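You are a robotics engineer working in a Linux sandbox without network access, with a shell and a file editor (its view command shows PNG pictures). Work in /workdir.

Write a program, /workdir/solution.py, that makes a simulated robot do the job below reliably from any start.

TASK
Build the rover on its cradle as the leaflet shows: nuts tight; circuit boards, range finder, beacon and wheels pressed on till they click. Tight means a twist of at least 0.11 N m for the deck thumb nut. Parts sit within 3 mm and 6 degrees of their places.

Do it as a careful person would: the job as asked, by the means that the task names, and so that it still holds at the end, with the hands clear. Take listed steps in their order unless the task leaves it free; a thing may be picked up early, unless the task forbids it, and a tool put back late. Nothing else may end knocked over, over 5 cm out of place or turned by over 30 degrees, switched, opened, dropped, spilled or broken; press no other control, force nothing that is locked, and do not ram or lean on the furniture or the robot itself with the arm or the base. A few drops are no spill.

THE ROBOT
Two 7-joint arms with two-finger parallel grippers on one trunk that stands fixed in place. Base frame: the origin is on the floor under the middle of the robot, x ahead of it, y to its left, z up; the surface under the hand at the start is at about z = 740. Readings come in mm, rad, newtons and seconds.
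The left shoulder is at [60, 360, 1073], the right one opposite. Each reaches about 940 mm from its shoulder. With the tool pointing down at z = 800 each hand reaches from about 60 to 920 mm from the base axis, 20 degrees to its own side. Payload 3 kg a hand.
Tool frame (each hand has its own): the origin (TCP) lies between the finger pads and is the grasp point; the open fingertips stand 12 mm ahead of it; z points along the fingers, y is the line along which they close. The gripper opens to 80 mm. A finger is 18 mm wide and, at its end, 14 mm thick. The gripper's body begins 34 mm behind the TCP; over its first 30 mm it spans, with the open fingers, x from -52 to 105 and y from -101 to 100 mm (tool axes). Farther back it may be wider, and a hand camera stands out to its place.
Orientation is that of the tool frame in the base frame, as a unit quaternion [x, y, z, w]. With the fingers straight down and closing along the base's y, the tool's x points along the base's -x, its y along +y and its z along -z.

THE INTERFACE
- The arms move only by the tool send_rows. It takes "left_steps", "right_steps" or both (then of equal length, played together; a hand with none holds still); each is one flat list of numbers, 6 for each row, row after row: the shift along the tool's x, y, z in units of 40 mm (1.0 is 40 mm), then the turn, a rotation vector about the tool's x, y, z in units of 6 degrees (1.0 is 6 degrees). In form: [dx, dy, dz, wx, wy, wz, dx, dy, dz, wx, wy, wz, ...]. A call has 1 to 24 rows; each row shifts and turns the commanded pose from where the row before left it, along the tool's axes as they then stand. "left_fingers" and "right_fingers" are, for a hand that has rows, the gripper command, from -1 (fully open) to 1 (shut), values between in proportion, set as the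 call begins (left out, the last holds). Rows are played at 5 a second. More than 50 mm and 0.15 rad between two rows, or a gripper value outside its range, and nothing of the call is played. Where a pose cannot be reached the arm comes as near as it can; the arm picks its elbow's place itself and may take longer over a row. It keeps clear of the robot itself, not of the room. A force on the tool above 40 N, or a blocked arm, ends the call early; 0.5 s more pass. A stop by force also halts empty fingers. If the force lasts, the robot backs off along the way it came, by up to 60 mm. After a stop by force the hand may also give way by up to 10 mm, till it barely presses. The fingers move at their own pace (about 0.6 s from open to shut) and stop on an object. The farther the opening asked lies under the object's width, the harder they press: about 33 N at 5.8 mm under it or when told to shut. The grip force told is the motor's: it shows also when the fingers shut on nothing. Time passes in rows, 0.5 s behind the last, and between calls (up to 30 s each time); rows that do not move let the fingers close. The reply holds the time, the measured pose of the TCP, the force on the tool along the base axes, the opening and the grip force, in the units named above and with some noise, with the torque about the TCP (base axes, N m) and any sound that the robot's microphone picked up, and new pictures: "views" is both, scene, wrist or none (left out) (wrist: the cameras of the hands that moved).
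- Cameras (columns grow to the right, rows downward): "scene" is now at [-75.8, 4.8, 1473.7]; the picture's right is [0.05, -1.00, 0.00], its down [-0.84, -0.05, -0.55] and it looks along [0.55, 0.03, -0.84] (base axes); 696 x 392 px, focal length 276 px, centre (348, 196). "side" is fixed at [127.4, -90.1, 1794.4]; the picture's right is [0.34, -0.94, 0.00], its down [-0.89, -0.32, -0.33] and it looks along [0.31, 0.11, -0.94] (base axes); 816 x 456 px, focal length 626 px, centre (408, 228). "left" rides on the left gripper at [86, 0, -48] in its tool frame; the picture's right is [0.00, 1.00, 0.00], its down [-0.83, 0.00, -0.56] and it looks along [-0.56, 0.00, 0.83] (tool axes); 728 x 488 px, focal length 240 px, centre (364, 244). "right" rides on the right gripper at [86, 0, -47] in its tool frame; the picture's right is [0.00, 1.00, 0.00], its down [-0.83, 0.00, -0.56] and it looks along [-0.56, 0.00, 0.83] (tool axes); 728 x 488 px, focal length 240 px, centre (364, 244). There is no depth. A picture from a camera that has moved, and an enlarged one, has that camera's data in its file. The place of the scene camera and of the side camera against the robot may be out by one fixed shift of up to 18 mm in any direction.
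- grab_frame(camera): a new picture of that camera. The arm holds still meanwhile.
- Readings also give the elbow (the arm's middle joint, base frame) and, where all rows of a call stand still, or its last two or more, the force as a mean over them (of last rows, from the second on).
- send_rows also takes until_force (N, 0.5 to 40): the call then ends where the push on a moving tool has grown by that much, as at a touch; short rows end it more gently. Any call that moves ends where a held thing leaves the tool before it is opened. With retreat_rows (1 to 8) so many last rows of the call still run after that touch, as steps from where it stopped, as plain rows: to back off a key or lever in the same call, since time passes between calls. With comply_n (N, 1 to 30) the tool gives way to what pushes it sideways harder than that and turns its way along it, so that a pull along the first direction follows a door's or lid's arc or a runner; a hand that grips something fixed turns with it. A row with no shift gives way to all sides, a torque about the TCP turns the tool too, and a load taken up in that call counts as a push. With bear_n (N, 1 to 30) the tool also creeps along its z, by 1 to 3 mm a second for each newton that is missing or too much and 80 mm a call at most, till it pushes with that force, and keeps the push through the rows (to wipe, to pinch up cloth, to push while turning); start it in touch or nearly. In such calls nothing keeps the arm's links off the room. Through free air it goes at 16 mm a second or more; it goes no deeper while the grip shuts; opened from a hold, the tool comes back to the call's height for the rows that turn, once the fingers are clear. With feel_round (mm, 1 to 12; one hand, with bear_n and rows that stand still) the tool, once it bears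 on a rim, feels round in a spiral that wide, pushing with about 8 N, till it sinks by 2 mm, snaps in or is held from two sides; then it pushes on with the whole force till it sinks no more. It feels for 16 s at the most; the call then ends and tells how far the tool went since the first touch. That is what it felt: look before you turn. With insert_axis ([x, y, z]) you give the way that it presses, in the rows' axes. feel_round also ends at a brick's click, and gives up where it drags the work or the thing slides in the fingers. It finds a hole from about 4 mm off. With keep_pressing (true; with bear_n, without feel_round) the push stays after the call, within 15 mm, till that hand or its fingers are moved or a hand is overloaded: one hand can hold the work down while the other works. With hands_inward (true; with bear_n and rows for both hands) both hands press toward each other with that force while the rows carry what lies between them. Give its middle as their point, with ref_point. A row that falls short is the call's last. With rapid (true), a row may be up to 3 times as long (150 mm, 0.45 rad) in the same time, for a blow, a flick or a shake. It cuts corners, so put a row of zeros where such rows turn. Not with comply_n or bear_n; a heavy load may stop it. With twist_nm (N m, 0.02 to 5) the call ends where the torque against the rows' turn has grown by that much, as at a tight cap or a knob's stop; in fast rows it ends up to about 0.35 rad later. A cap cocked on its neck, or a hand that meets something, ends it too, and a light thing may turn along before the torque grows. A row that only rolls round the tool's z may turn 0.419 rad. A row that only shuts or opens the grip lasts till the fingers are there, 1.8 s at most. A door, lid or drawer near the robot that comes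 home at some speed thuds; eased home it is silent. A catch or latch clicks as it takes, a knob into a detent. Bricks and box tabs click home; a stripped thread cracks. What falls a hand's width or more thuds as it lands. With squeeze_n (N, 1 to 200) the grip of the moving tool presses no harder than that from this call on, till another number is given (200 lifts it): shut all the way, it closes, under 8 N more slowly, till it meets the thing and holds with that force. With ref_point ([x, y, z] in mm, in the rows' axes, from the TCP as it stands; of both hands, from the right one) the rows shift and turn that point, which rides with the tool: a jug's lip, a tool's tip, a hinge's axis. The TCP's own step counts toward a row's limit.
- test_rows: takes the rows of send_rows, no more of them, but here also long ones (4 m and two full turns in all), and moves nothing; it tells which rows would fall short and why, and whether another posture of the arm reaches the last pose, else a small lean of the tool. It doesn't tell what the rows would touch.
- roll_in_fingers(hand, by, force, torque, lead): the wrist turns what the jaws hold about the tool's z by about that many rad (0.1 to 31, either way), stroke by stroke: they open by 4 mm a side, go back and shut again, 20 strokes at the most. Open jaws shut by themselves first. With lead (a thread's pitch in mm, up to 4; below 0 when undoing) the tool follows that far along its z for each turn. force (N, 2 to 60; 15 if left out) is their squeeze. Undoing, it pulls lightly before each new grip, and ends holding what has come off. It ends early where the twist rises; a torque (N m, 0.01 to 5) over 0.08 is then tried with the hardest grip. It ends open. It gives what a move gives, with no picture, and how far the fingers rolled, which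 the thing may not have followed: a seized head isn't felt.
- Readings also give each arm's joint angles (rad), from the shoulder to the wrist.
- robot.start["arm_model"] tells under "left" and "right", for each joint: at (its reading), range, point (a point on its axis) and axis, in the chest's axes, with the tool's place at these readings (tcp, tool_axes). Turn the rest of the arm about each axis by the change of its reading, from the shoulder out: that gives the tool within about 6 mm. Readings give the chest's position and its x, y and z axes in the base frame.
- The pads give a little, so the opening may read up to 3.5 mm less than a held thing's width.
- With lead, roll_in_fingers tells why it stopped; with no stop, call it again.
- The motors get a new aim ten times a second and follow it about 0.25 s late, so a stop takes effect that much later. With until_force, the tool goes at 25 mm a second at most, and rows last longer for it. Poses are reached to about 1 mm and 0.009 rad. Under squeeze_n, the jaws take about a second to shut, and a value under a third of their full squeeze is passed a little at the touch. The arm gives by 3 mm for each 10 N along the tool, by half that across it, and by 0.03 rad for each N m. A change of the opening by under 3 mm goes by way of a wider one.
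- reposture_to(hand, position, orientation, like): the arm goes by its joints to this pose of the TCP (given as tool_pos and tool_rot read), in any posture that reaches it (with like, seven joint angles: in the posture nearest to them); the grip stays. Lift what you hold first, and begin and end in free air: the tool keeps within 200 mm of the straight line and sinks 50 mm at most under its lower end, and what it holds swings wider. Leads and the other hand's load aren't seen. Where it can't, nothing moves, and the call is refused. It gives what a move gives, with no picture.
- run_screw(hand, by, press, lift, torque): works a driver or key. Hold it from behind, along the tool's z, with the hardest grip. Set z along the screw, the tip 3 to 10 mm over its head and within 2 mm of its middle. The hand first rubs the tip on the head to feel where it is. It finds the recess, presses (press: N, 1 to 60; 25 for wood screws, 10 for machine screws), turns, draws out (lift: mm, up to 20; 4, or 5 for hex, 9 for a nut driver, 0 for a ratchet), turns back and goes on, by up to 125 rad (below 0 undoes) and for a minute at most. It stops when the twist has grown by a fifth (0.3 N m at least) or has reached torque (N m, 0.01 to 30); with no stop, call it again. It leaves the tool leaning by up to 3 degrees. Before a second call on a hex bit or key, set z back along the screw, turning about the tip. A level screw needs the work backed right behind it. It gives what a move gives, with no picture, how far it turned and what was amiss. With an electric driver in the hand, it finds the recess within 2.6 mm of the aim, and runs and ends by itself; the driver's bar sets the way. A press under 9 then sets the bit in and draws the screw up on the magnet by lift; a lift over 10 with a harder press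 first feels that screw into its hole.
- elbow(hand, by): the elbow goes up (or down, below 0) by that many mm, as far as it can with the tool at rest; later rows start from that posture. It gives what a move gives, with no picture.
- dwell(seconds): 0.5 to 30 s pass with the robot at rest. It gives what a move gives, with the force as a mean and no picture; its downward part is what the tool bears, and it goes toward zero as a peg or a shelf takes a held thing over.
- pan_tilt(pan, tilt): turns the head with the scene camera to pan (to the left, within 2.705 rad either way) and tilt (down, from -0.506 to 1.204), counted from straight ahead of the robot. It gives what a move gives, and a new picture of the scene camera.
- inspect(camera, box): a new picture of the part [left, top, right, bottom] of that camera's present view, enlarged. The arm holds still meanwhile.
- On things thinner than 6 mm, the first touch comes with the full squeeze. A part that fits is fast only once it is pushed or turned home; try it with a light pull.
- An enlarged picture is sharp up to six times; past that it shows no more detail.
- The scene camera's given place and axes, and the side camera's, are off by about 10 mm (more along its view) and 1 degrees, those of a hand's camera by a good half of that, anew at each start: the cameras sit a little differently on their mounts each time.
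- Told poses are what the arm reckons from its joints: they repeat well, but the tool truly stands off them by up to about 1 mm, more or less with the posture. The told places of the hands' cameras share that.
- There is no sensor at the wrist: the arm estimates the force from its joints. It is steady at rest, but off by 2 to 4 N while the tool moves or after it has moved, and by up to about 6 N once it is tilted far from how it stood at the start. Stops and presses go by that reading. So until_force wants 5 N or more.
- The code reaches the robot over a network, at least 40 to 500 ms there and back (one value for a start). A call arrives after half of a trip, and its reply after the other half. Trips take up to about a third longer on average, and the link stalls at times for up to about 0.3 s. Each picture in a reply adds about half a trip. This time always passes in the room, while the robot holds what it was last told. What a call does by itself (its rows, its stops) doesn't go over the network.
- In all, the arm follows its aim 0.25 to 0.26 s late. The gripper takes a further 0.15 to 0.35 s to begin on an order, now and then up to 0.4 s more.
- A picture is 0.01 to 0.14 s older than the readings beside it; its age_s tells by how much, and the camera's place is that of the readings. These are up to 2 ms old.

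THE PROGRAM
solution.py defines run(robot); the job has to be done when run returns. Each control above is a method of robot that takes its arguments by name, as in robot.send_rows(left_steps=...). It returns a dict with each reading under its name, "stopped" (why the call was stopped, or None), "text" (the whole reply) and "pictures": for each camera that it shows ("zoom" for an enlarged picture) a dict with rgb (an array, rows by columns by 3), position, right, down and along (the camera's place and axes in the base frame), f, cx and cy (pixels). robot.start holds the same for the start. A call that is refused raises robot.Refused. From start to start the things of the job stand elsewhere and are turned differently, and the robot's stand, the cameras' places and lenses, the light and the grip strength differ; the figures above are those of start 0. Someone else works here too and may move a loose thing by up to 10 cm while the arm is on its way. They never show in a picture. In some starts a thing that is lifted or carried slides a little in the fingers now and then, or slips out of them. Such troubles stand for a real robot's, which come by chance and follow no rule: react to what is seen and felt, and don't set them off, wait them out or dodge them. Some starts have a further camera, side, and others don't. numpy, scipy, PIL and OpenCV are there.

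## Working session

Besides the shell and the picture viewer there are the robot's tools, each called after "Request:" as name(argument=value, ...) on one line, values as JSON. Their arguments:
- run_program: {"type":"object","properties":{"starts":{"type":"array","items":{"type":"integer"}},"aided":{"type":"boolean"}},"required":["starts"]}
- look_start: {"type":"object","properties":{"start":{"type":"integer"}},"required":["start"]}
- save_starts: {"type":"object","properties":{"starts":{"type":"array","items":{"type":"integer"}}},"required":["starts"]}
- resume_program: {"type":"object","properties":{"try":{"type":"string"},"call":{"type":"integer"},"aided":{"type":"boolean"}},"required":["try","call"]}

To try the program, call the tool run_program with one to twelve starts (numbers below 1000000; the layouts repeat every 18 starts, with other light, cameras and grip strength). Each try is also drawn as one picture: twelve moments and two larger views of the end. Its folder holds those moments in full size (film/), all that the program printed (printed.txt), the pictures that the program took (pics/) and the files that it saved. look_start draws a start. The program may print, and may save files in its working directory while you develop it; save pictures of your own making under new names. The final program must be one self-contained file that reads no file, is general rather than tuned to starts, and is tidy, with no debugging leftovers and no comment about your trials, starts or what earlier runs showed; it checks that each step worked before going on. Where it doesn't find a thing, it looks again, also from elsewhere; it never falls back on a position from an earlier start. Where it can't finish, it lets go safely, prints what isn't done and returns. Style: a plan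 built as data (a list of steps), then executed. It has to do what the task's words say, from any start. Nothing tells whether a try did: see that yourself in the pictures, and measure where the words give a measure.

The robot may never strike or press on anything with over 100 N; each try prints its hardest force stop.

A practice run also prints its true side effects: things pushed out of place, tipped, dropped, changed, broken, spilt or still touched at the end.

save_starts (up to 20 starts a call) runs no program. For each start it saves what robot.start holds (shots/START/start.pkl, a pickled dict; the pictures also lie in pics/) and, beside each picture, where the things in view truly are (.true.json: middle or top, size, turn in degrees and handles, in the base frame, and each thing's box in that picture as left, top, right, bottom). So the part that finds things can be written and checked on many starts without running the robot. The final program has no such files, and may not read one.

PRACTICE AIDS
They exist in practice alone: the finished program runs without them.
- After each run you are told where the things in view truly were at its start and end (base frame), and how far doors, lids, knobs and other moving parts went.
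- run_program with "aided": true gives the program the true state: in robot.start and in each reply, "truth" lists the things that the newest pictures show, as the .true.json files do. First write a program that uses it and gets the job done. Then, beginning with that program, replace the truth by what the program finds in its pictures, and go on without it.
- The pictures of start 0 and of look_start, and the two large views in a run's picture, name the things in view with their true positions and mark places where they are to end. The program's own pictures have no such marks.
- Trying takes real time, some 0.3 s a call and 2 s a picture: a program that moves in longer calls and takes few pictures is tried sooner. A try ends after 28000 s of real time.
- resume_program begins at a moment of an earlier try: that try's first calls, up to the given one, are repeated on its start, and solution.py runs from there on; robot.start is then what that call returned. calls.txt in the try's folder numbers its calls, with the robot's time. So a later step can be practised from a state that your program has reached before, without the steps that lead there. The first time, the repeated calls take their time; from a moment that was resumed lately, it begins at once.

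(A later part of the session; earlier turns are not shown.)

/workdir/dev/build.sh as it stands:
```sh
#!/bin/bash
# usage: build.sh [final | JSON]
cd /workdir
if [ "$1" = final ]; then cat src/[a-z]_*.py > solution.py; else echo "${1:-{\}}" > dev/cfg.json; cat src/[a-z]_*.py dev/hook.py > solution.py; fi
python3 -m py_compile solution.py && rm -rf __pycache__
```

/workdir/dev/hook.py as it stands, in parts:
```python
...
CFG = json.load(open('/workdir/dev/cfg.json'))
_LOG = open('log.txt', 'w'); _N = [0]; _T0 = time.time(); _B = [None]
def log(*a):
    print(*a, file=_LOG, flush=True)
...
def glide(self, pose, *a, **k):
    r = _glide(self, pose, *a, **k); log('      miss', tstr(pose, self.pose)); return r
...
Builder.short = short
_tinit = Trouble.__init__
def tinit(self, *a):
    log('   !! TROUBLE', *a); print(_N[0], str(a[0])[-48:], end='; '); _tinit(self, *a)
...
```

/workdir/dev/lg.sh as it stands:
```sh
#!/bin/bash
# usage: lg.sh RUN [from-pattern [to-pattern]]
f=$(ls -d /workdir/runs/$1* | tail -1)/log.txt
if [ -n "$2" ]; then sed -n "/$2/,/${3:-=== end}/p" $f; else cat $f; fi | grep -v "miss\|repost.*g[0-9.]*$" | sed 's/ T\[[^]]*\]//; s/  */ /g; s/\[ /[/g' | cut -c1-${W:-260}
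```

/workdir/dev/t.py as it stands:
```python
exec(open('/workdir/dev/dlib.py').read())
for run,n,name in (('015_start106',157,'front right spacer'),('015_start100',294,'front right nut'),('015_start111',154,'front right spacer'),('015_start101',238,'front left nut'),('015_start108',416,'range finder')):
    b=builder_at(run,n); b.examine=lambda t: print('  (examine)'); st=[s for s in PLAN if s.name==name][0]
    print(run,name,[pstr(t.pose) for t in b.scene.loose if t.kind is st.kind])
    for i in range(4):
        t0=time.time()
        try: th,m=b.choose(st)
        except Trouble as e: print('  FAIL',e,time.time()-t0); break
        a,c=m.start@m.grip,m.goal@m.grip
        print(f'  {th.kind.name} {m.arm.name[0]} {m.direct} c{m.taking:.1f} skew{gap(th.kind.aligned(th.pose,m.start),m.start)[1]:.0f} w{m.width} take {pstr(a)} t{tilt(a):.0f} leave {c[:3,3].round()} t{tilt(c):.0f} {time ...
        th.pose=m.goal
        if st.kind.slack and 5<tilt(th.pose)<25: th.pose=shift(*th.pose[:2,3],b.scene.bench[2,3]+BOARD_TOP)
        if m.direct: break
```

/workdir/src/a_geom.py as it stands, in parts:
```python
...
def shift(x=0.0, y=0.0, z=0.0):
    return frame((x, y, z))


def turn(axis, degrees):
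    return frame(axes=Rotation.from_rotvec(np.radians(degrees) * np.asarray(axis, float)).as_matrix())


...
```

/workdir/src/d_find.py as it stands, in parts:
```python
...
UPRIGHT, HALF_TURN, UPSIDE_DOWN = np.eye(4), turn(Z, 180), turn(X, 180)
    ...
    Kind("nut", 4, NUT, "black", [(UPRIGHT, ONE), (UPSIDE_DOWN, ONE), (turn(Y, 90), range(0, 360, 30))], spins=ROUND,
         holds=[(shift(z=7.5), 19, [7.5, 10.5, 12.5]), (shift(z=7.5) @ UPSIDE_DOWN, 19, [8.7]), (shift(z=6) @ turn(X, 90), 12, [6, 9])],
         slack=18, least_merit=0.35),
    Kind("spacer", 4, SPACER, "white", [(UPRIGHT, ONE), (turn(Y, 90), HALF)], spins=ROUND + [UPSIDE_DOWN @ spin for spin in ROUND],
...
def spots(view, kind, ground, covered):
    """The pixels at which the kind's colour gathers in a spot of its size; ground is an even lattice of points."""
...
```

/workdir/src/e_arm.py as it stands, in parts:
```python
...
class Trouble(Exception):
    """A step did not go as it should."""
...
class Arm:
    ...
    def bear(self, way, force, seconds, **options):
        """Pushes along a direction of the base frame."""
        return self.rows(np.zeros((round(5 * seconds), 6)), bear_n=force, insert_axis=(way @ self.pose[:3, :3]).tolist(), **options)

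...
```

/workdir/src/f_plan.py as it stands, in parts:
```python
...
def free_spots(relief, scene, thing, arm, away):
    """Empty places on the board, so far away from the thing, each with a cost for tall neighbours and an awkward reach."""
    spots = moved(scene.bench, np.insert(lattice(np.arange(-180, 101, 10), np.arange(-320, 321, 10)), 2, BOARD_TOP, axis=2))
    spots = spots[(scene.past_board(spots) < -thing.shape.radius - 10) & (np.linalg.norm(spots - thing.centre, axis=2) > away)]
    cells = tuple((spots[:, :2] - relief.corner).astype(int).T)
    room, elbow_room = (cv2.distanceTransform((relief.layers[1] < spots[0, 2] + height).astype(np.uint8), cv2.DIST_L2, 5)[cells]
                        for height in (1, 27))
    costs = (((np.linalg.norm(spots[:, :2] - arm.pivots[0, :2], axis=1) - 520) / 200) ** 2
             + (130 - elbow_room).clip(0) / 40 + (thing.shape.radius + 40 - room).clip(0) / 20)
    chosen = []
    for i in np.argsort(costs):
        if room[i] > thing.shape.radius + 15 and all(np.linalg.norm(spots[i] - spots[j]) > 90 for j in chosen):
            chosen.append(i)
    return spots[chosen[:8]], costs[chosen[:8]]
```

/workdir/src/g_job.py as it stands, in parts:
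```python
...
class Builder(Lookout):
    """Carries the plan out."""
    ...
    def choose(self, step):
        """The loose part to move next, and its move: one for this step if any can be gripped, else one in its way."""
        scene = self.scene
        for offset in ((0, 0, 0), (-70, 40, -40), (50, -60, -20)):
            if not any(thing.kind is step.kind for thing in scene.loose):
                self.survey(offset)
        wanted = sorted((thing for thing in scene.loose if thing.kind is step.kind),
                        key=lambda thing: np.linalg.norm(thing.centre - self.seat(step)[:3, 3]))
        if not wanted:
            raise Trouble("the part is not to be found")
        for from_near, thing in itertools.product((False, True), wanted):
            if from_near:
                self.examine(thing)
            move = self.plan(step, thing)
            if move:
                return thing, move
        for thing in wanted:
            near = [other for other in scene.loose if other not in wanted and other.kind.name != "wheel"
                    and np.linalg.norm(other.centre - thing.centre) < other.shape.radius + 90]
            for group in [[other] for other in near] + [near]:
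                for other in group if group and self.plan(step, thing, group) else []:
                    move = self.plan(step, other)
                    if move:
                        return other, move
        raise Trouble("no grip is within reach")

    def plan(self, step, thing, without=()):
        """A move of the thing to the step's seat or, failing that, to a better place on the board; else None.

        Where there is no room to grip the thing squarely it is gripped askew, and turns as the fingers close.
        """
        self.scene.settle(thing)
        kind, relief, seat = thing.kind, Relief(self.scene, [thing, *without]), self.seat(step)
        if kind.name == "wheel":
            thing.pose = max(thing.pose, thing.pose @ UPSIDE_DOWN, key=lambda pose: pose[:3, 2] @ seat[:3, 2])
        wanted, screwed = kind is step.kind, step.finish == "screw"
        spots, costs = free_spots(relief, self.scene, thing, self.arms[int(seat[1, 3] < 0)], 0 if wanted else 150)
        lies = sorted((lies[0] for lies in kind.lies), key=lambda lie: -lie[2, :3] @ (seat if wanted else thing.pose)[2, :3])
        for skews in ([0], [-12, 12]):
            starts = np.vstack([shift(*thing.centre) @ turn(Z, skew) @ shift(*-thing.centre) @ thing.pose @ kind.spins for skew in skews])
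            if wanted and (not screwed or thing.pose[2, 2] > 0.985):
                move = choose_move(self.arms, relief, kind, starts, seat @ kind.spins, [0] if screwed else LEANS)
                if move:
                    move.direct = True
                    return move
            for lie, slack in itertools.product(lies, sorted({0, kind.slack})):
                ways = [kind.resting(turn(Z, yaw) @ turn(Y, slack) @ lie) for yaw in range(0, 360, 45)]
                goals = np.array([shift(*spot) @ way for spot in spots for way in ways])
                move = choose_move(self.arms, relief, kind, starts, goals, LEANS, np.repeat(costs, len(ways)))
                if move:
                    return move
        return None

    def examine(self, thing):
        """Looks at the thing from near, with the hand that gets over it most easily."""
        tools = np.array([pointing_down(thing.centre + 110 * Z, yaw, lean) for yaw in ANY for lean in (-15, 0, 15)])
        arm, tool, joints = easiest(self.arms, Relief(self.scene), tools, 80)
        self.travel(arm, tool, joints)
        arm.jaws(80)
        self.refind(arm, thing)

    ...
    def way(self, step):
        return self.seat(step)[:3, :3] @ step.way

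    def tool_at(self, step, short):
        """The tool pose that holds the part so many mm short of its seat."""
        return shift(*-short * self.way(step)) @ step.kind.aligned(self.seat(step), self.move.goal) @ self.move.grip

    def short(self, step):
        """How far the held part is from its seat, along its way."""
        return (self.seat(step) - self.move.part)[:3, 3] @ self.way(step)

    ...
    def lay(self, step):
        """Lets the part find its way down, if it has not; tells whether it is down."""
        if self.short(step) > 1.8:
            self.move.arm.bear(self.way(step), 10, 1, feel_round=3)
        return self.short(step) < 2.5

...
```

```bash
cd /workdir && cat > dev/sub.py <<'EOF'
def sub(path, old, new):
    s = open(path).read()
    assert s.count(old) == 1, (path, s.count(old), old[:70])
    open(path, 'w').write(s.replace(old, new))
EOF
python3 - <<'EOF'
exec(open('dev/sub.py').read())
sub('src/d_find.py', '''holds=[(shift(z=7.5), 19, [7.5, 10.5, 12.5]), (shift(z=7.5) @ UPSIDE_DOWN, 19, [8.7]), (shift(z=6) @ turn(X, 90), 12, [6, 9])],
         slack=18, least_merit=0.35),''', '''holds=[(shift(z=7.5), 19, [7.5, 10.5, 12.5]), (shift(z=7.5) @ UPSIDE_DOWN, 19, [8.7, 10.5, 12]),
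                (shift(z=6) @ turn(X, 90), 12, [6, 9])], slack=18, least_merit=0.35),''')
sub('src/f_plan.py', '''    costs = (((np.linalg.norm(spots[:, :2] - arm.pivots[0, :2], axis=1) - 520) / 200) ** 2
             + (130''', '''    ahead, aside = (spots - arm.pivots[0]).T[:2]
    costs = (((np.hypot(ahead, aside) - 520) / 200) ** 2 + 15 * (np.arctan2(-arm.side * aside, ahead) - 0.8).clip(0)
             + (130''')
sub('src/g_job.py', "0 if wanted else 150)", "80 if wanted else 150)")
sub('src/g_job.py', '''        for from_near, thing in itertools.product((False, True), wanted):
            if from_near:
                self.examine(thing)
            move = self.plan(step, thing)
''', '''        options = [(thing, move) for thing in wanted if (move := self.plan(step, thing))]
        if options:
            return max(options, key=lambda option: option[1].direct)
        for thing in wanted:
            self.examine(thing)
            move = self.plan(step, thing)
''')
EOF
python3 dev/t.py; (timeout 560 python3 dev/t_plan.py 0 2 3 7 10 12 > /tmp/p1.txt 2>&1 &  timeout 560 python3 dev/t_plan.py 13 15 16 19 22 26 > /tmp/p2.txt 2>&1; wait); cat /tmp/p1.txt /tmp/p2.txt | grep -v "True c[012]" | cut -c1-170
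```

```text
015_start106 front right spacer ['[715.62  50.59 745.67] [180.    89.13 -17.18]']
  spacer r False c1.5 skew12 w12 take [713.55  50.77 756.57] [180.    10.87 174.82] t11 leave [ 577. -340.  764.] t10 1.1s
  spacer r True c2.1 skew0 w12 take [ 591.07 -340.4   765.62] [180. -45. 180.] t45 leave [ 504. -102.  799.] t45 0.4s
015_start100 front right nut ['[ 640.68 -273.36  760.87] [177.68  -1.28   1.13]']
  nut r False c1.5 skew0 w19 take [ 645.61 -274.58  762.55] [-180.     25.    -13.87] t25 leave [ 566. -311.  766.] t47 0.8s
  nut r False c0.6 skew0 w19 take [ 559.24 -317.37  766.17] [-180.    3. -135.] t3 leave [ 513. -254.  765.] t15 0.5s
  nut r False c5.1 skew0 w19 take [ 506.42 -260.19  767.12] [-180.   35. -135.] t35 leave [ 577. -320.  762.] t55 0.5s
  nut r True c0.4 skew0 w19 take [ 576.72 -309.89  762.21] [-180.    0.  180.] t0 leave [551. -39. 815.] t0 0.2s
015_start111 front right spacer ['[601.97 350.98 745.79] [ 6.32 86.3  98.73]']
  spacer l True c2.2 skew0 w12 take [601.68 357.74 756.92] [180.    31.32  92.4 ] t31 leave [601. -51. 794.] t55 0.4s
015_start101 front left nut ['[ 606.35 -358.49  739.29] [-1.65 -0.54 -1.37]', '[ 252.42 -268.12  739.24] [-0.75 -1.12  1.16]']
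  nut r True c0.4 skew0 w19 take [ 606.35 -358.49  754.4 ] [180.     0.   103.63] t0 leave [401.  42. 816.] t0 1.7s
015_start108 range finder ['[271.78 366.39 737.06] [ -0.24   0.7  -44.25]']
  finder l True c3.2 skew0 w48 take [279.78 358.6  772.52] [180.   -35.   135.75] t35 leave [424.  -1. 834.] t35 1.6s
start 0 [480.    0.  775.8]
  (examine)
  front right spacer finder l False c2.1 skew0 w19 take [273. 366. 770.] t45 leave [ 382. -180.  778.] t45 cam 135 4.6s
  front right spacer spacer l False c3.4 skew0 w12 take [317. 361. 755.] t45 leave [ 531. -300.  763.] t45 cam -0 1.1s
  front right spacer spacer r False c0.5 skew0 w12 take [ 540. -300.  762.] t0 leave [ 460. -310.  762.] t0 cam 180 1.4s
  front right nut    nut r False c2.2 skew0 w19 take [ 575. -358.  759.] t21 leave [ 520. -296.  763.] t52 cam 90 0.4s
start 2 [ 630.  -150.   775.8]
  range finder       finder l True c3.2 skew0 w42 take [514.  73. 772.] t35 leave [ 548. -150.  839.] t55 cam -0 0.3s
start 3 [680.    0.  775.8]
  front right spacer spacer l False c3.2 skew0 w12 take [604. 365. 760.] t50 leave [ 549. -220.  772.] t40 cam 180 1.2s
  front right nut    nut r False c5.3 skew0 w19 take [ 459. -240.  759.] t20 leave [ 583. -307.  767.] t20 cam -135 1.6s
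start 7 [630.    0.  775.8]
  front left spacer  spacer l True c4.2 skew0 w12 take [403.   4. 756.] t54 leave [554.  50. 801.] t35 cam 90 0.9s
start 10 [630.    0.  775.8]
  front right spacer spacer l False c1.4 skew0 w12 take [764. 188. 755.] t1 leave [ 480. -270.  762.] t0 cam 135 0.8s
start 12 [530.  -50.  775.8]
  front left nut     nut r False c3.3 skew0 w19 take [ 425. -413.  760.] t35 leave [ 540. -350.  762.] t55 cam 90 1.6s
  front right nut    nut r False c1.6 skew0 w19 take [ 332. -458.  757.] t20 leave [ 544. -340.  765.] t20 cam 180 1.1s
start 13 [530.    0.  775.8]
  rear right nut     nut r False c1.2 skew0 w19 take [ 335. -193.  765.] t20 leave [ 624. -300.  765.] t20 cam 180 4.9s
  front left nut     nut l False c1.6 skew0 w19 take [320. 103. 762.] t2 leave [474. 144. 767.] t25 cam 45 5.5s
  front right nut    nut r False c1.4 skew0 w19 take [ 350. -264.  765.] t20 leave [ 624. -300.  765.] t20 cam 180 1.9s
start 15 [580.    0.  775.8]
  range finder       finder l False c1.0 skew0 w48 take [353.  -9. 766.] t0 leave [493. 167. 774.] t5 cam 135 0.9s
  range finder       finder r False c2.9 skew0 w48 take [488. 172. 772.] t40 leave [ 520. -252.  780.] t45 cam -90 0.7s
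start 16 [580.  -50.  775.8]
  front right spacer spacer r False c3.3 skew0 w12 take [711.  32. 757.] t11 leave [ 578. -350.  765.] t10 cam 180 0.9s
  front left nut     nut r False c1.0 skew0 w19 take [371.   2. 761.] t0 leave [ 584. -350.  767.] t20 cam 180 1.7s
  front right nut    nut r False c3.8 skew0 w19 take [ 640. -408.  759.] t20 leave [ 580. -356.  763.] t52 cam 90 0.3s
start 19 [680.  -50.  775.8]
  rear left spacer   spacer l True c3.2 skew0 w12 take [809.  10. 768.] t10 leave [753. -10. 804.] t10 cam 180 1.9s
  shield             shield r True c3.8 skew0 w54 take [ 533. -101.  773.] t30 leave [682. -50. 842.] t30 cam -0 1.0s
start 22 [ 530.  -150.   775.8]
  front right nut    nut r False c3.3 skew0 w19 take [ 609. -242.  766.] t5 leave [ 570. -459.  766.] t5 cam -90 0.8s
start 26 [580.  -50.  775.8]
  front left spacer  spacer l True c3.5 skew0 w12 take [357. -22. 758.] t44 leave [504.   2. 799.] t45 cam 90 0.9s
```

```bash
cd /workdir && python3 - <<'EOF'
exec(open('dev/sub.py').read())
sub('dev/hook.py', "_LOG = open(", "CFG = {**CFG, **CFG.get('per', {}).get(os.getcwd().split('start')[-1], {})}\n_LOG = open(")
sub('dev/hook.py', "_tinit = Trouble.__init__\n", '''_line_up = Builder.line_up; _OFF = set()
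def line_up(self, step):
    _line_up(self, step)
    for w, d in CFG.get('offset', {}).items():
        if w in step.name and step.name not in _OFF:
            _OFF.add(step.name); log('   FORCED OFFSET', d); self.move.grip = self.move.grip @ shift(*d); self.move.arm.glide(self.tool_at(step, step.depth + 4))
Builder.line_up = line_up
_tinit = Trouble.__init__
''')
EOF
dev/build.sh '{"per":{"112":{"skip":["battery","nut","controller","shield","beacon","finder"],"offset":{"wheel":[0,1.8,0]}},"113":{"skip":["battery","nut","controller","shield","beacon","finder"]},"114":{"skip":["battery","nut","controller","shield","beacon","finder"],"offset":{"wheel":[0,-1.5,-2.0]}},"115":{"skip":["battery","motor","wheel"],"stop":"rear right nut"},"116":{"skip":["battery","motor","wheel"],"stop":"rear right nut"},"117":{"skip":["battery","nut","controller","shield","beacon","finder"],"offset":{"wheel":[0,3.2,0]}}}}'
```

```text
(no output)
```

Request:
run_program(starts=[112,113,114,115,116,117])

```text
start 112: the program ran to its end; ended at 294 s after 185 calls; force stops 0; side effects: rover board is still touched; rover wheel l is still touched; picture: runs/016_start112/film.png
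truly, at the start (base frame, mm): gear motor middle [481.0, 6.0, 759.0], turned 83.0 degrees; gear motor middle [482.0, -305.0, 759.0], turned 96.0 degrees; battery pack middle [592.0, -455.0, 757.0], turned -19.0 degrees; deck spacer middle [312.0, -12.0, 751.0], turned 93.0 degrees; deck spacer middle [356.0, 7.0, 759.0], turned -85.0 degrees; deck spacer middle [319.0, -209.0, 751.0], turned 112.0 degrees; deck spacer middle [483.0, -44.0, 759.0], turned -62.0 degrees; rover deck middle [615.0, 146.0, 761.0], turned 96.0 degrees; deck thumb nut middle [407.0, -257.0, 754.0], turned 39.0 degrees; deck thumb nut middle [451.0, -578.0, 746.0], turned 168.0 degrees; deck thumb nut middle [609.0, -243.0, 754.0], turned -158.0 degrees; deck thumb nut middle [550.0, -230.0, 754.0], turned -21.0 degrees; rover controller middle [340.0, -396.0, 757.0], turned -22.0 degrees; motor shield middle [457.0, -508.0, 753.0], turned 160.0 degrees; range finder middle [402.0, -56.0, 769.0], turned -175.0 degrees; rover beacon middle [347.0, 46.0, 765.0], turned 98.0 degrees
truly, at the end (base frame, mm): gear motor middle [561.0, -103.0, 787.0], turned 102.0 degrees; gear motor middle [561.0, -196.0, 787.0], turned -50.0 degrees; battery pack middle [592.0, -455.0, 757.0], turned -19.0 degrees; deck spacer middle [455.0, -189.0, 787.0], turned 44.0 degrees; deck spacer middle [455.0, -109.0, 787.0], turned -100.0 degrees; deck spacer middle [607.0, -189.0, 787.0], turned 93.0 degrees; deck spacer middle [607.0, -109.0, 787.0], turned -146.0 degrees; rover deck middle [531.0, -149.0, 805.0], turned -90.0 degrees; deck thumb nut middle [407.0, -257.0, 754.0], turned 39.0 degrees; deck thumb nut middle [451.0, -578.0, 746.0], turned 168.0 degrees; deck thumb nut middle [609.0, -243.0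, 754.0], turned -158.0 degrees; deck thumb nut middle [550.0, -230.0, 754.0], turned -21.0 degrees; rover controller middle [340.0, -396.0, 757.0], turned -22.0 degrees; motor shield middle [457.0, -508.0, 753.0], turned 160.0 degrees; range finder middle [402.0, -56.0, 769.0], turned -175.0 degrees; rover beacon middle [347.0, 46.0, 765.0], turned 98.0 degrees
EXC UFuncTypeError(<ufunc 'multiply'>, 'same_kind', dtype('float64'), dtype('bool'), call 185

start 113: the program ran to its end; ended at 314 s after 187 calls; force stops 0; side effects: rover board is still touched; rover wheel l is still touched; picture: runs/016_start113/film.png
truly, at the start (base frame, mm): gear motor middle [531.0, 6.0, 759.0], turned 77.0 degrees; gear motor middle [531.0, -306.0, 759.0], turned 103.0 degrees; battery pack middle [719.0, -442.0, 754.0], turned 84.0 degrees; deck spacer middle [373.0, 129.0, 751.0], turned -26.0 degrees; deck spacer middle [417.0, -16.0, 759.0], turned -30.0 degrees; deck spacer middle [517.0, 127.0, 759.0], turned -98.0 degrees; deck spacer middle [542.0, 232.0, 751.0], turned 127.0 degrees; rover deck middle [628.0, 146.0, 764.0], turned -91.0 degrees; deck thumb nut middle [411.0, -257.0, 754.0], turned -18.0 degrees; deck thumb nut middle [511.0, -424.0, 754.0], turned 155.0 degrees; deck thumb nut middle [569.0, -511.0, 746.0], turned -38.0 degrees; deck thumb nut middle [394.0, -437.0, 754.0], turned -172.0 degrees; rover controller middle [544.0, -607.0, 749.0], turned 25.0 degrees; motor shield middle [575.0, -381.0, 757.0], turned 4.0 degrees; range finder middle [450.0, 242.0, 761.0], turned 14.0 degrees; rover beacon middle [657.0, -339.0, 765.0], turned -42.0 degrees
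truly, at the end (base frame, mm): gear motor middle [607.0, -106.0, 787.0], turned 101.0 degrees; gear motor middle [608.0, -199.0, 787.0], turned -36.0 degrees; battery pack middle [719.0, -444.0, 754.0], turned 84.0 degrees; deck spacer middle [500.0, -113.0, 787.0], turned -58.0 degrees; deck spacer middle [652.0, -113.0, 787.0], turned -45.0 degrees; deck spacer middle [653.0, -192.0, 787.0], turned -97.0 degrees; deck spacer middle [501.0, -193.0, 787.0], turned 98.0 degrees; rover deck middle [577.0, -153.0, 805.0], turned -90.0 degrees; deck thumb nut middle [408.0, -259.0, 754.0], turned -18.0 degrees; deck thumb nut middle [509.0, -426.0, 754.0], turned 155.0 degrees; deck thumb nut middle [569.0, -511.0, 746.0], turned -38.0 degrees; deck thumb nut middle [391.0, -439.0, 754.0], turned -172.0 degrees; rover controller middle [544.0, -607.0, 749.0], turned 25.0 degrees; motor shield middle [573.0, -383.0, 757.0], turned 4.0 degrees; range finder middle [450.0, 242.0, 761.0], turned 14.0 degrees; rover beacon middle [655.0, -341.0, 765.0], turned -41.0 degrees
EXC UFuncTypeError(<ufunc 'multiply'>, 'same_kind', dtype('float64'), dtype('bool'), call 187

start 114: the program ran to its end; ended at 335 s after 201 calls; force stops 0; side effects: rover board is still touched; rover wheel l is still touched; picture: runs/016_start114/film.png
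truly, at the start (base frame, mm): gear motor middle [531.0, 106.0, 759.0], turned 83.0 degrees; gear motor middle [532.0, -205.0, 759.0], turned 98.0 degrees; battery pack middle [715.0, -372.0, 754.0], turned 88.0 degrees; deck spacer middle [599.0, 350.0, 751.0], turned 77.0 degrees; deck spacer middle [349.0, 177.0, 751.0], turned -27.0 degrees; deck spacer middle [346.0, 103.0, 751.0], turned -83.0 degrees; deck spacer middle [569.0, -166.0, 759.0], turned 60.0 degrees; rover deck middle [590.0, 212.0, 764.0], turned -90.0 degrees; deck thumb nut middle [515.0, 40.0, 754.0], turned -28.0 degrees; deck thumb nut middle [542.0, -262.0, 754.0], turned 83.0 degrees; deck thumb nut middle [462.0, -261.0, 754.0], turned -80.0 degrees; deck thumb nut middle [640.0, -312.0, 754.0], turned 114.0 degrees; rover controller middle [604.0, -469.0, 749.0], turned -134.0 degrees; motor shield middle [443.0, -453.0, 749.0], turned -156.0 degrees; range finder middle [387.0, 69.0, 769.0], turned 68.0 degrees; rover beacon middle [428.0, 138.0, 765.0], turned -20.0 degrees
truly, at the end (base frame, mm): gear motor middle [610.0, -2.0, 787.0], turned -12.0 degrees; gear motor middle [610.0, -96.0, 787.0], turned 137.0 degrees; battery pack middle [715.0, -372.0, 754.0], turned 88.0 degrees; deck spacer middle [503.0, -9.0, 787.0], turned 31.0 degrees; deck spacer middle [655.0, -89.0, 787.0], turned -27.0 degrees; deck spacer middle [656.0, -9.0, 787.0], turned -114.0 degrees; deck spacer middle [504.0, -89.0, 787.0], turned 86.0 degrees; rover deck middle [580.0, -50.0, 805.0], turned -90.0 degrees; deck thumb nut middle [515.0, 40.0, 754.0], turned -28.0 degrees; deck thumb nut middle [542.0, -262.0, 754.0], turned 83.0 degrees; deck thumb nut middle [462.0, -261.0, 754.0],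 turned -80.0 degrees; deck thumb nut middle [640.0, -312.0, 754.0], turned 114.0 degrees; rover controller middle [604.0, -469.0, 749.0], turned -134.0 degrees; motor shield middle [443.0, -453.0, 749.0], turned -156.0 degrees; range finder middle [387.0, 69.0, 769.0], turned 68.0 degrees; rover beacon middle [428.0, 138.0, 765.0], turned -20.0 degrees
EXC UFuncTypeError(<ufunc 'multiply'>, 'same_kind', dtype('float64'), dtype('bool'), call 201

start 115: the program ran to its end; ended at 427 s after 159 calls; force stops 0; side effects: none; picture: runs/016_start115/film.png
truly, at the start (base frame, mm): gear motor middle [582.0, 156.0, 759.0], turned 78.0 degrees; gear motor middle [582.0, -156.0, 759.0], turned 101.0 degrees; battery pack middle [665.0, -271.0, 757.0], turned -166.0 degrees; deck spacer middle [417.0, 4.0, 746.0], turned 89.0 degrees; deck spacer middle [568.0, 223.0, 759.0], turned 136.0 degrees; deck spacer middle [476.0, 384.0, 751.0], turned 169.0 degrees; deck spacer middle [767.0, -13.0, 751.0], turned -134.0 degrees; rover deck middle [693.0, 292.0, 764.0], turned 81.0 degrees; deck thumb nut middle [517.0, -365.0, 746.0], turned -2.0 degrees; deck thumb nut middle [407.0, -246.0, 746.0], turned 30.0 degrees; deck thumb nut middle [544.0, -79.0, 754.0], turned 140.0 degrees; deck thumb nut middle [506.0, 15.0, 754.0], turned 94.0 degrees; rover controller middle [812.0, -307.0, 749.0], turned -172.0 degrees; motor shield middle [651.0, -391.0, 749.0], turned 154.0 degrees; range finder middle [575.0, -253.0, 769.0], turned 149.0 degrees; rover beacon middle [447.0, -93.0, 765.0], turned 6.0 degrees
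truly, at the end (base frame, mm): gear motor middle [581.0, 156.0, 759.0], turned 81.0 degrees; gear motor middle [582.0, -155.0, 759.0], turned 98.0 degrees; battery pack middle [665.0, -271.0, 757.0], turned -166.0 degrees; deck spacer middle [706.0, -40.0, 787.0], turned -45.0 degrees; deck spacer middle [553.0, 40.0, 787.0], turned 137.0 degrees; deck spacer middle [554.0, -40.0, 787.0], turned 107.0 degrees; deck spacer middle [706.0, 40.0, 787.0], turned -105.0 degrees; rover deck middle [629.0, 0.0, 805.0], turned -90.0 degrees; deck thumb nut middle [517.0, -365.0, 746.0], turned -2.0 degrees; deck thumb nut middle [407.0, -246.0, 746.0], turned 30.0 degrees; deck thumb nut middle [544.0, -79.0, 754.0], turned 140.0 degrees; deck thumb nut middle [706.0, 40.0, 807.0], turned 65.0 degrees; rover controller middle [812.0, -307.0, 749.0], turned -172.0 degrees; motor shield middle [651.0, -391.0, 749.0], turned 154.0 degrees; range finder middle [575.0, -253.0, 769.0], turned 149.0 degrees; rover beacon middle [447.0, -93.0, 765.0], turned 6.0 degrees
EXC SystemError('stop') call 159

start 116: the program ran to its end; ended at 437 s after 161 calls; force stops 0; side effects: none; picture: runs/016_start116/film.png
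truly, at the start (base frame, mm): gear motor middle [531.0, 106.0, 759.0], turned 82.0 degrees; gear motor middle [532.0, -205.0, 759.0], turned 97.0 degrees; battery pack middle [600.0, -290.0, 757.0], turned 74.0 degrees; deck spacer middle [443.0, 303.0, 751.0], turned 156.0 degrees; deck spacer middle [369.0, 5.0, 751.0], turned 97.0 degrees; deck spacer middle [369.0, -21.0, 746.0], turned 90.0 degrees; deck spacer middle [691.0, 129.0, 759.0], turned -49.0 degrees; rover deck middle [607.0, 230.0, 764.0], turned 75.0 degrees; deck thumb nut middle [498.0, 41.0, 754.0], turned 119.0 degrees; deck thumb nut middle [407.0, -290.0, 754.0], turned -80.0 degrees; deck thumb nut middle [369.0, -165.0, 746.0], turned -163.0 degrees; deck thumb nut middle [388.0, -243.0, 754.0], turned -88.0 degrees; rover controller middle [600.0, -436.0, 749.0], turned -163.0 degrees; motor shield middle [502.0, -347.0, 757.0], turned 21.0 degrees; range finder middle [575.0, -148.0, 769.0], turned -124.0 degrees; rover beacon middle [393.0, 194.0, 765.0], turned 123.0 degrees
truly, at the end (base frame, mm): gear motor middle [530.0, 104.0, 759.0], turned 83.0 degrees; gear motor middle [530.0, -207.0, 759.0], turned 96.0 degrees; battery pack middle [599.0, -291.0, 757.0], turned 74.0 degrees; deck spacer middle [502.0, -91.0, 787.0], turned 116.0 degrees; deck spacer middle [654.0, -92.0, 787.0], turned 70.0 degrees; deck spacer middle [502.0, -11.0, 787.0], turned 119.0 degrees; deck spacer middle [654.0, -12.0, 787.0], turned -30.0 degrees; rover deck middle [578.0, -51.0, 805.0], turned -90.0 degrees; deck thumb nut middle [655.0, -12.0, 807.0], turned 86.0 degrees; deck thumb nut middle [406.0, -291.0, 754.0], turned -80.0 degrees; deck thumb nut middle [368.0, -165.0, 746.0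], turned -162.0 degrees; deck thumb nut middle [387.0, -244.0, 754.0], turned -88.0 degrees; rover controller middle [600.0, -436.0, 749.0], turned -163.0 degrees; motor shield middle [500.0, -348.0, 757.0], turned 21.0 degrees; range finder middle [573.0, -149.0, 769.0], turned -124.0 degrees; rover beacon middle [392.0, 193.0, 765.0], turned 123.0 degrees
EXC SystemError('stop') call 161

start 117: the program ran to its end; ended at 349 s after 186 calls; force stops 0; side effects: rover board is still touched; rover wheel l is still touched; picture: runs/016_start117/film.png
truly, at the start (base frame, mm): gear motor middle [531.0, 106.0, 759.0], turned 86.0 degrees; gear motor middle [532.0, -205.0, 759.0], turned 94.0 degrees; battery pack middle [619.0, -285.0, 757.0], turned 127.0 degrees; deck spacer middle [692.0, 87.0, 759.0], turned -97.0 degrees; deck spacer middle [621.0, 65.0, 759.0], turned -162.0 degrees; deck spacer middle [578.0, 323.0, 751.0], turned -10.0 degrees; deck spacer middle [421.0, 74.0, 759.0], turned -105.0 degrees; rover deck middle [590.0, 212.0, 764.0], turned -90.0 degrees; deck thumb nut middle [447.0, -87.0, 754.0], turned -49.0 degrees; deck thumb nut middle [495.0, -360.0, 754.0], turned -158.0 degrees; deck thumb nut middle [750.0, -297.0, 746.0], turned -116.0 degrees; deck thumb nut middle [428.0, -164.0, 754.0], turned 91.0 degrees; rover controller middle [425.0, -421.0, 754.0], turned 28.0 degrees; motor shield middle [387.0, -280.0, 757.0], turned -59.0 degrees; range finder middle [572.0, 46.0, 769.0], turned -95.0 degrees; rover beacon middle [471.0, 92.0, 765.0], turned 96.0 degrees
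truly, at the end (base frame, mm): gear motor middle [610.0, -4.0, 787.0], turned -14.0 degrees; gear motor middle [610.0, -97.0, 787.0], turned 135.0 degrees; battery pack middle [619.0, -285.0, 757.0], turned 127.0 degrees; deck spacer middle [654.0, -90.0, 787.0], turned -92.0 degrees; deck spacer middle [656.0, -11.0, 787.0], turned -59.0 degrees; deck spacer middle [502.0, -90.0, 787.0], turned -45.0 degrees; deck spacer middle [503.0, -10.0, 787.0], turned -98.0 degrees; rover deck middle [579.0, -50.0, 805.0], turned -90.0 degrees; deck thumb nut middle [446.0, -87.0, 754.0], turned -49.0 degrees; deck thumb nut middle [495.0, -360.0, 754.0], turned -158.0 degrees; deck thumb nut middle [750.0, -297.0, 746.0], turned -116.0 degrees; deck thumb nut middle [428.0, -164.0, 754.0], turned 91.0 degrees; rover controller middle [425.0, -421.0, 754.0], turned 29.0 degrees; motor shield middle [386.0, -280.0, 757.0], turned -59.0 degrees; range finder middle [572.0, 46.0, 769.0], turned -95.0 degrees; rover beacon middle [470.0, 92.0, 765.0], turned 96.0 degrees
EXC UFuncTypeError(<ufunc 'multiply'>, 'same_kind', dtype('float64'), dtype('bool'), call 186
```

```bash
cd /workdir; W=220 dev/lg.sh 016_start112 "=== left wheel" | tail -42; W=220 dev/lg.sh 016_start115 "=== rear left nut" | tail -18
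```

```text
#178 281s send_r r 1 {'right_fingers': 1.0} -> [590.7, 4.1, 780.4] F[0.0, 0.7, 1.1] w58.7 g35.0
#179 282s send_r r 3 -> [591.0, 3.5, 839.3] F[0.5, -1.5, -0.9] w58.7 g34.8
#181 285s send_r l 1 {'left_fingers': 0.38} -> [400.4, 399.9, 1180.1] F[1.3, 1.6, -2.1] w25.3 g0.1
#183 290s send_r l 2 -> [430.2, 151.0, 769.1] F[0.1, 0.9, -1.3] w25.3 g0.1
#184 292s send_r l 9 {'until_force': 6} -> [430.1, 150.2, 760.5] F[0.3, 0.4, -1.8] w25.3 g0.0 STOP<row 8 (left hand): the force on the tool changed by as much as was asked>
Traceback (most recent call last):
 File "solution.py", line 1805, in run
 else: _run(robot)
 ~~~~^^^^^^^
 File "solution.py", line 1666, in run
 builder.fit_part(to_do[0])
 ~~~~~~~~~~~~~~~~^^^^^^^^^^
 File "solution.py", line 1783, in fit_part
 _fit_part(self, step)
 ~~~~~~~~~^^^^^^^^^^^^
 File "solution.py", line 1640, in fit_part
 return self.insert(step)
 ~~~~~~~~~~~^^^^^^
 File "solution.py", line 1576, in insert
 self.brace(step)
 ~~~~~~~~~~^^^^^^
 File "solution.py", line 1503, in brace
 arm.bear(-Z, 20, 1, keep_pressing=True)
 ~~~~~~~~^^^^^^^^^^^^^^^^^^^^^^^^^^^^^^^
 File "solution.py", line 970, in bear
 return self.rows(np.zeros((round(5 * seconds), 6)), bear_n=force, insert_axis=(way @ self.pose[:3, :3]).tolist(), **options)
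 ~~~~~~~~~^^^^^^^^^^^^^^^^^^^^^^^^^^^^^^^^^^^^^^^^^^^^^^^^^^^^^^^^^^^^^^^^^^^^^^^^^^^^^^^^^^^^^^^^^^^^^^^^^^^^^^^^^^^^
 File "solution.py", line 953, in rows
 return self.link.call("send_rows", **{self.name + "_steps": np.ravel(rows).tolist()}, **options)
 ~~~~~~~~~~~~~~^^^^^^^^^^^^^^^^^^^^^^^^^^^^^^^^^^^^^^^^^^^^^^^^^^^^^^^^^^^^^^^^^^^^^^^^^^^
 File "solution.py", line 1693, in call
 o = {a: (np.round(b, 2).tolist() if not isinstance(b, str) else b) for a, b in k.items() if not a.endswith('_steps') and a not in ('hand', 'like', 'orientation', 'position')}
 ~~~~~~~~^^^^^^
numpy._core._exceptions._UFuncOutputCastingError: Cannot cast ufunc 'multiply' output from dtype('float64') to dtype('bool') with casting rule 'same_kind'

=== end real 644s cpu 58s
#157 414s send_r l 1 {'until_force': 8} -> [705.7, 40.0, 819.3] F[-0.1, -3.2, 1.9] w31.0 g0.2
#158 425s roll_i l {'by': 13, 'force': 20, 'torque': 0.17, 'lead': 0.8} -> [706.1, 39.7, 819.3] F[0.0, -2.3, 1.7] w29.9 g0.1 fingers rolled: 0.035 strokes: 2 STOP<the twist at the wrist rose to the torque asked for> KEY 
#159 426s send_r l 2 -> [705.4, 40.0, 864.3] F[-0.2, -1.9, 1.6] w29.9 g0.0
 SEATED [0. 0. 0.] [0. -0. 0.]
=== rear right nut after call 159 real 1022s cpu 52s
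Traceback (most recent call last):
 File "solution.py", line 1805, in run
 else: _run(robot)
 ~~~~^^^^^^^
 File "solution.py", line 1666, in run
 builder.fit_part(to_do[0])
 ~~~~~~~~~~~~~~~~^^^^^^^^^^
 File "solution.py", line 1782, in fit_part
 if step.name == CFG.get('stop'): raise SystemError('stop')
 ^^^^^^^^^^^^^^^^^^^^^^^^^
SystemError: stop

=== end real 1022s cpu 52s
```

```bash
cd /workdir && sed -i 's/if not isinstance(b, str) else b/if not isinstance(b, (str, bool)) else b/' dev/hook.py && grep -c TROUBLE runs/016*/log.txt; grep -h TROUBLE runs/016*/log.txt | cut -c1-150; W=200 dev/lg.sh 016_start115 "=== rear left nut" "=== rear right" | grep -A30 "'bear_n': 8" | sed 's/KEY.*//; s/, .force.: 20.*0.8}/}/'; for s in 113 116; do echo $s; grep "rover v\|^===\|bear_n" runs/016_start$s/log.txt | sed 's/ T\[[^]]*\]//; s/  */ /g; s/\[ /[/g' | awk '/^===/{print; next} /bear_n/{print substr($0,1,210); next} {match($0,/d=\[[^]]*\]/); s=substr($0,RSTART+3,RLENGTH-4); split(s,a," "); if (a[1]*a[1]+a[2]*a[2]>2) print}' | cut -c1-210; done
```

```text
runs/016_start112/log.txt:0
runs/016_start113/log.txt:0
runs/016_start114/log.txt:0
runs/016_start115/log.txt:0
runs/016_start116/log.txt:0
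runs/016_start117/log.txt:0
#147 256s send_r l 5 {'bear_n': 8, 'insert_axis': [0.01, -0.01, 1.0], 'feel_round': 3} -> [705.4, 40.0, 828.1] F[-2.5, -1.7, 2.0] w18.6 g21.1 the left tool went since the first touch: [0.3, -0.5, 0.0]
 short 5.82 off [0.16 -1.29 -0. ] [-0.1 -0. 0.3]
#148 275s roll_i l {'by': 6.5} -> [705.8, 39.8, 826.3] F[0.4, -1.4, 2.4] w29.6 g0.0 fingers rolled: 6.493 strokes: 3 
#149 277s send_r l 8 {'left_fingers': 0.22} -> [705.8, 39.8, 826.3] F[0.2, -1.2, 1.9] w30.7 g0.1
#150 278s send_r l 1 {'until_force': 8} -> [705.8, 40.1, 819.3] F[-0.3, -1.5, 1.2] w30.7 g0.1
#151 327s roll_i l {'by': 13} -> [705.2, 39.9, 816.3] F[-0.6, -0.7, 1.3] w31.0 g0.0 fingers rolled: 13.003 strokes: 5 
#152 328s send_r l 1 {'until_force': 8} -> [706.1, 39.0, 819.6] F[-0.6, -1.3, 1.0] w31.0 g0.0
#153 376s roll_i l {'by': 13} -> [705.7, 39.3, 816.6] F[0.0, -2.9, 1.3] w31.0 g0.1 fingers rolled: 13.003 strokes: 5 
#154 376s send_r l 1 {'until_force': 8} -> [705.5, 40.7, 820.0] F[-0.2, -1.8, 1.1] w31.0 g0.1
#155 410s roll_i l {'by': 13} -> [705.6, 40.0, 818.0] F[-0.9, -1.6, 1.5] w29.9 g0.0 fingers rolled: 5.62 strokes: 4 STOP<the twist at the wrist rose to the to
#156 413s send_r l 8 {'left_fingers': 0.22} -> [705.6, 40.0, 817.9] F[-0.9, -1.7, 1.4] w31.0 g0.0
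#157 414s send_r l 1 {'until_force': 8} -> [705.7, 40.0, 819.3] F[-0.1, -3.2, 1.9] w31.0 g0.2
#158 425s roll_i l {'by': 13} -> [706.1, 39.7, 819.3] F[0.0, -2.3, 1.7] w29.9 g0.1 fingers rolled: 0.035 strokes: 2 STOP<the twist at the wrist rose to the to
#159 426s send_r l 2 -> [705.4, 40.0, 864.3] F[-0.2, -1.9, 1.6] w29.9 g0.0
 SEATED [0. 0. 0.] [0. -0. 0.]
=== rear right nut after call 159 real 1022s cpu 52s
113
 rover v[14, 21] s=0.58 d=[-3.5 -3.63 11.68] [0. 0. -0.1] at [579.63 -149.48 774.77] [0. 0. -0.1]
=== left motor after call 25 real 94s cpu 26s
=== right motor after call 45 real 176s cpu 31s
#62 120s send_r r 5 {'bear_n': 10, 'insert_axis': [0.02, 0.0, 1.0], 'feel_round': 3} -> [614.2, -190.4, 795.8] F[-7.5, 2.4, 9.2] w18.3 g28.1 the right tool went since the first touch: [-1.7, -0.6, 0.0]
 rover v[65] s=0.66 d=[-1.47 -0.37 -0.39] [-0.1 -0.2 0.2] at [577.8 -150.32 774.41] [-0.1 0.1 0.2]
=== rear left spacer after call 66 real 289s cpu 35s
#83 156s send_r r 5 {'bear_n': 10, 'insert_axis': [-0.0, 0.01, 1.0], 'feel_round': 3} -> [651.6, -112.4, 796.6] F[-1.6, 1.0, 1.3] w10.6 g27.5 the right tool went since the first touch: [-2.4, -2.1, 0.1] STOP<ro
 rover v[86] s=0.57 d=[-1.05 -1.44 -0.27] [-0.1 -0.4 -0.2] at [576.64 -152. 775.04] [-0.2 0.5 -0. ]
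=== rear right spacer after call 87 real 365s cpu 41s
=== front left spacer after call 109 real 420s cpu 45s
#126 224s send_r r 5 {'bear_n': 10, 'insert_axis': [0.01, -0.01, 1.0], 'feel_round': 3} -> [498.9, -113.5, 798.2] F[-1.5, 1.2, 0.9] w10.6 g28.2 the right tool went since the first touch: [-2.9, -1.7, -0.2] STOP
=== front right spacer after call 130 real 505s cpu 49s
=== deck after call 151 real 559s cpu 52s
=== left wheel after call 171 real 615s cpu 55s
 return self.rows(np.zeros((round(5 * seconds), 6)), bear_n=force, insert_axis=(way @ self.pose[:3, :3]).tolist(), **options)
=== end real 666s cpu 57s
116
 rover v[14, 21] s=0.58 d=[-2.34 -3.32 7.72] [0. 0. 0.5] at [580.09 -49.12 776.65] [0. 0. -0.]
=== rear left spacer after call 25 real 97s cpu 25s
#43 76s send_r l 5 {'bear_n': 10, 'insert_axis': [-0.01, 0.02, 1.0], 'feel_round': 3} -> [656.6, -9.0, 798.6] F[0.1, -1.0, 2.1] w11.2 g28.1 the left tool went since the first touch: [-0.5, 0.1, -29.0] STOP<row 
=== rear right spacer after call 47 real 202s cpu 29s
#66 107s send_r r 5 {'bear_n': 10, 'insert_axis': [0.01, 0.0, 1.0], 'feel_round': 3} -> [657.3, -88.8, 797.7] F[1.0, 0.6, 0.1] w11.2 g27.8 the right tool went since the first touch: [-0.5, -0.6, -29.8] STOP<row
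=== front left spacer after call 70 real 276s cpu 33s
#87 156s send_r r 5 {'bear_n': 10, 'insert_axis': [0.64, 0.0, 0.77], 'feel_round': 3} -> [513.8, -7.2, 796.6] F[-2.3, -0.2, 10.2] w10.4 g27.7 the right tool went since the first touch: [0.8, -2.5, -0.2]
 rover v[90] s=0.61 d=[-0.49 -1.9 -0.04] [-0.1 0. 0.6] at [579.63 -51.49 775.56] [0. -0.2 0.8]
=== front right spacer after call 91 real 415s cpu 37s
 rover v[104] s=0.69 d=[0.92 1.08 -0.1 ] [0.1 -0.1 0.2] at [580.55 -50.4 775.47] [0.2 -0.3 1. ]
#109 194s send_r l 5 {'bear_n': 10, 'insert_axis': [-0.0, 0.02, 1.0], 'feel_round': 3} -> [503.2, -91.0, 799.3] F[0.5, -1.3, 1.4] w10.6 g27.7 the left tool went since the first touch: [-2.0, 1.1, 0.0] STOP<row 
 rover v[112] s=0.62 d=[-1.87 -0.48 -0.29] [-0.1 0. -1. ] at [578.35 -51.15 774.79] [0.1 -0.3 0. ]
=== deck after call 113 real 499s cpu 40s
=== rear left nut after call 133 real 555s cpu 43s
#151 252s send_r l 5 {'bear_n': 8, 'insert_axis': [0.0, 0.0, 1.0], 'feel_round': 3} -> [654.9, -9.2, 822.2] F[-0.6, -2.3, 1.3] w19.2 g28.1 the left tool went since the first touch: [1.0, 1.3, -0.1] STOP<row 5 (
=== rear right nut after call 161 real 1124s cpu 47s
=== end real 1124s cpu 47s
```

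```bash
cd /workdir && for s in 113 116; do W=190 dev/lg.sh 016_start$s | grep -B2 -A1 "'bear_n': 10" | sed 's/.insert_axis.: [^]]*], //' | cut -c1-200; done; W=170 dev/lg.sh 016_start113 "=== rear left spacer" "=== rear right" | grep "refit spacer\|SEATED\|plan"
```

```text
#61 102s send_r r 7 {'until_force': 8} -> [615.6, -190.1, 801.4] F[-1.9, 0.9, -0.9] w18.3 g28.2 STOP<row 6 (right hand): the force on the tool changed by as much as was asked>
 short 5.14 off [0.32 -0.12 0.02] [-0.1 -0.2 -0.2]
#62 120s send_r r 5 {'bear_n': 10, 'feel_round': 3} -> [614.2, -190.4, 795.8] F[-7.5, 2.4, 9.2] w18.3 g28.1 the right tool went since the first touch: [-1.7,
 short -0.40 off [-1.05 -0.41 -0.04] [0. 0.5 0.7]
--
#82 148s send_r r 20 {'until_force': 8} -> [654.3, -109.7, 825.4] F[-0.8, 1.1, 1.3] w10.6 g27.9 STOP<row 6 (right hand): the force on the tool changed by as much as was asked>
 short 29.92 off [0.15 0.58 -0. ] [-0.4 0.1 0. ]
#83 156s send_r r 5 {'bear_n': 10, 'feel_round': 3} -> [651.6, -112.4, 796.6] F[-1.6, 1.0, 1.3] w10.6 g27.5 the right tool went since the first touch: [-2.4
 short 1.08 off [-2.13 -2.06 0.03] [0.1 -0.4 -0.5]
--
#125 215s send_r r 19 {'until_force': 8} -> [501.7, -111.9, 827.5] F[0.7, 2.8, 0.8] w10.6 g27.6 STOP<row 6 (right hand): the force on the tool changed by as much as was asked>
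 short 30.09 off [0.15 -0.34 0. ] [-0.1 0.1 -0.2]
#126 224s send_r r 5 {'bear_n': 10, 'feel_round': 3} -> [498.9, -113.5, 798.2] F[-1.5, 1.2, 0.9] w10.6 g28.2 the right tool went since the first touch: [-2
 short 0.77 off [-2.56 -1.87 0.01] [0.2 -0.6 -0.2]
#42 72s send_r l 19 {'until_force': 8} -> [656.8, -9.3, 828.0] F[1.1, -1.9, 0.1] w11.2 g28.4 STOP<row 6 (left hand): the force on the tool changed by as much as was asked>
 short 30.97 off [-0.44 -1.05 0.02] [-0.1 0.2 0.2]
#43 76s send_r l 5 {'bear_n': 10, 'feel_round': 3} -> [656.6, -9.0, 798.6] F[0.1, -1.0, 2.1] w11.2 g28.1 the left tool went since the first touch: [-0.5, 0
 short 1.58 off [-0.21 -0.42 0.01] [-0.2 -0.2 0.2]
--
#65 103s send_r r 19 {'until_force': 8} -> [658.0, -88.3, 827.4] F[0.9, 0.8, 0.5] w11.2 g27.5 STOP<row 5 (right hand): the force on the tool changed by as much as was asked>
 short 30.90 off [0.2 0.08 -0. ] [-0.3 -0.2 0.2]
#66 107s send_r r 5 {'bear_n': 10, 'feel_round': 3} -> [657.3, -88.8, 797.7] F[1.0, 0.6, 0.1] w11.2 g27.8 the right tool went since the first touch: [-0.5, -
 short 1.19 off [-0.33 -0.43 0.01] [0.1 -0.4 0.3]
--
#86 135s send_r r 20 {'until_force': 8} -> [512.0, -4.9, 827.6] F[0.7, 0.3, 1.7] w10.4 g27.8 STOP<row 5 (right hand): the force on the tool changed by as much as was asked>
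 short 31.03 off [-0.05 0. 0.06] [0.3 -0.2 -0.1]
#87 156s send_r r 5 {'bear_n': 10, 'feel_round': 3} -> [513.8, -7.2, 796.6] F[-2.3, -0.2, 10.2] w10.4 g27.7 the right tool went since the first touch: [0.8,
 short 0.24 off [1.63 -2.38 -0.15] [-0.7 0.6 -1.4]
--
#108 188s send_r l 20 {'until_force': 8} -> [505.1, -92.3, 799.5] F[0.8, -3.1, 1.5] w10.8 g28.3 STOP<row 20 (left hand): the force on the tool changed by as much as was asked>
 short 1.94 off [0.31 -0.04 0. ] [0. 0. -0.1]
#109 194s send_r l 5 {'bear_n': 10, 'feel_round': 3} -> [503.2, -91.0, 799.3] F[0.5, -1.3, 1.4] w10.6 g27.7 the left tool went since the first touch: [-2.0,
 short 1.74 off [-1.59 1.26 -0. ] [-0.4 -0.5 0.5]
 plan right spacer direct=True c=0.2 w=12 take [416.7 -15.48 768.58] [180. 0. -165.3] leave [653.7 -109.97 796.09] [-179.8 -0.2 -179.8] q=[0.4 0.69 -0. 1.83 -0. 0.63 0.4 
 plan right spacer direct=True c=1.0 w=12 take [516.84 127.59 769.12] [174.7 -5.3 172.2] leave [653.7 -109.97 796.09] [-179.8 -0.2 -179.8] q=[0.4 0.69 -0. 1.83 -0. 0.63 0
 plan left spacer direct=True c=0.4 w=12 take [541.8 233.15 760.58] [180. 0. 24.1] leave [653.7 -109.97 796.09] [179.8 0.2 0.2] q=[0.67 1.02 0. 1.19 0. 0.93 -2.47] 0.8s
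 plan right spacer direct=True c=0.7 w=12 take [371.57 129.96 760.58] [-180. 0. -150.7] leave [653.7 -109.97 796.09] [-179.8 -0.2 -179.8] q=[0.4 0.69 -0. 1.83 -0. 0.63 0.
 plan right spacer direct=True c=0.1 w=12 take [415.18 -16.78 768.58] [-180. 0. -163.5] leave [653.7 -109.97 796.09] [-179.8 -0.2 -179.8] q=[0.4 0.69 -0. 1.83 -0. 0.63 0.
 refit spacer v[69, 71] s=0.62 d=[-0.28 0.01 0.88] [-0.3 0.7 2.6]
 refit spacer v[78] s=0.43 d=[-0.18 -0.04 0.56] [-0.2 0.2 -0.1]
 refit spacer v[78] s=0.43 d=[-0.23 -0.01 0.6 ] [-0.4 0.3 -0. ]
 refit spacer v[80] s=0.48 d=[-0.06 0.08 0.02] [0.1 0. -0.1]
 refit spacer v[80] s=0.48 d=[-0.11 0.09 0.05] [0.1 0.2 -0.2]
 refit spacer v[86] s=0.54 d=[-0.27 -0.25 0.27] [0.1 -0.5 0. ]
 SEATED [-0.27 -0.25 0.27] [0.1 -0.5 0. ]
```

```bash
cd /workdir && python3 - <<'EOF'
exec(open('dev/sub.py').read())
sub('src/g_job.py', '''        if self.short(step) > 1.8:
            self.move.arm.bear(self.way(step), 10, 1, feel_round=3)
''', '''        short = self.short(step)
        if short > 1.8:
            self.move.arm.bear(self.way(step), 10, 1, **({"feel_round": 3} if short > 3 else {}))
''')
EOF
dev/build.sh '{"skip":["battery","nut","controller","shield","beacon","finder"],"per":{"112":{"offset":{"wheel":[0,1.8,0]}},"114":{"offset":{"wheel":[0,-1.5,-2.0]}},"117":{"offset":{"wheel":[0,3.2,0]}}}}'
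```

```text
(no output)
```

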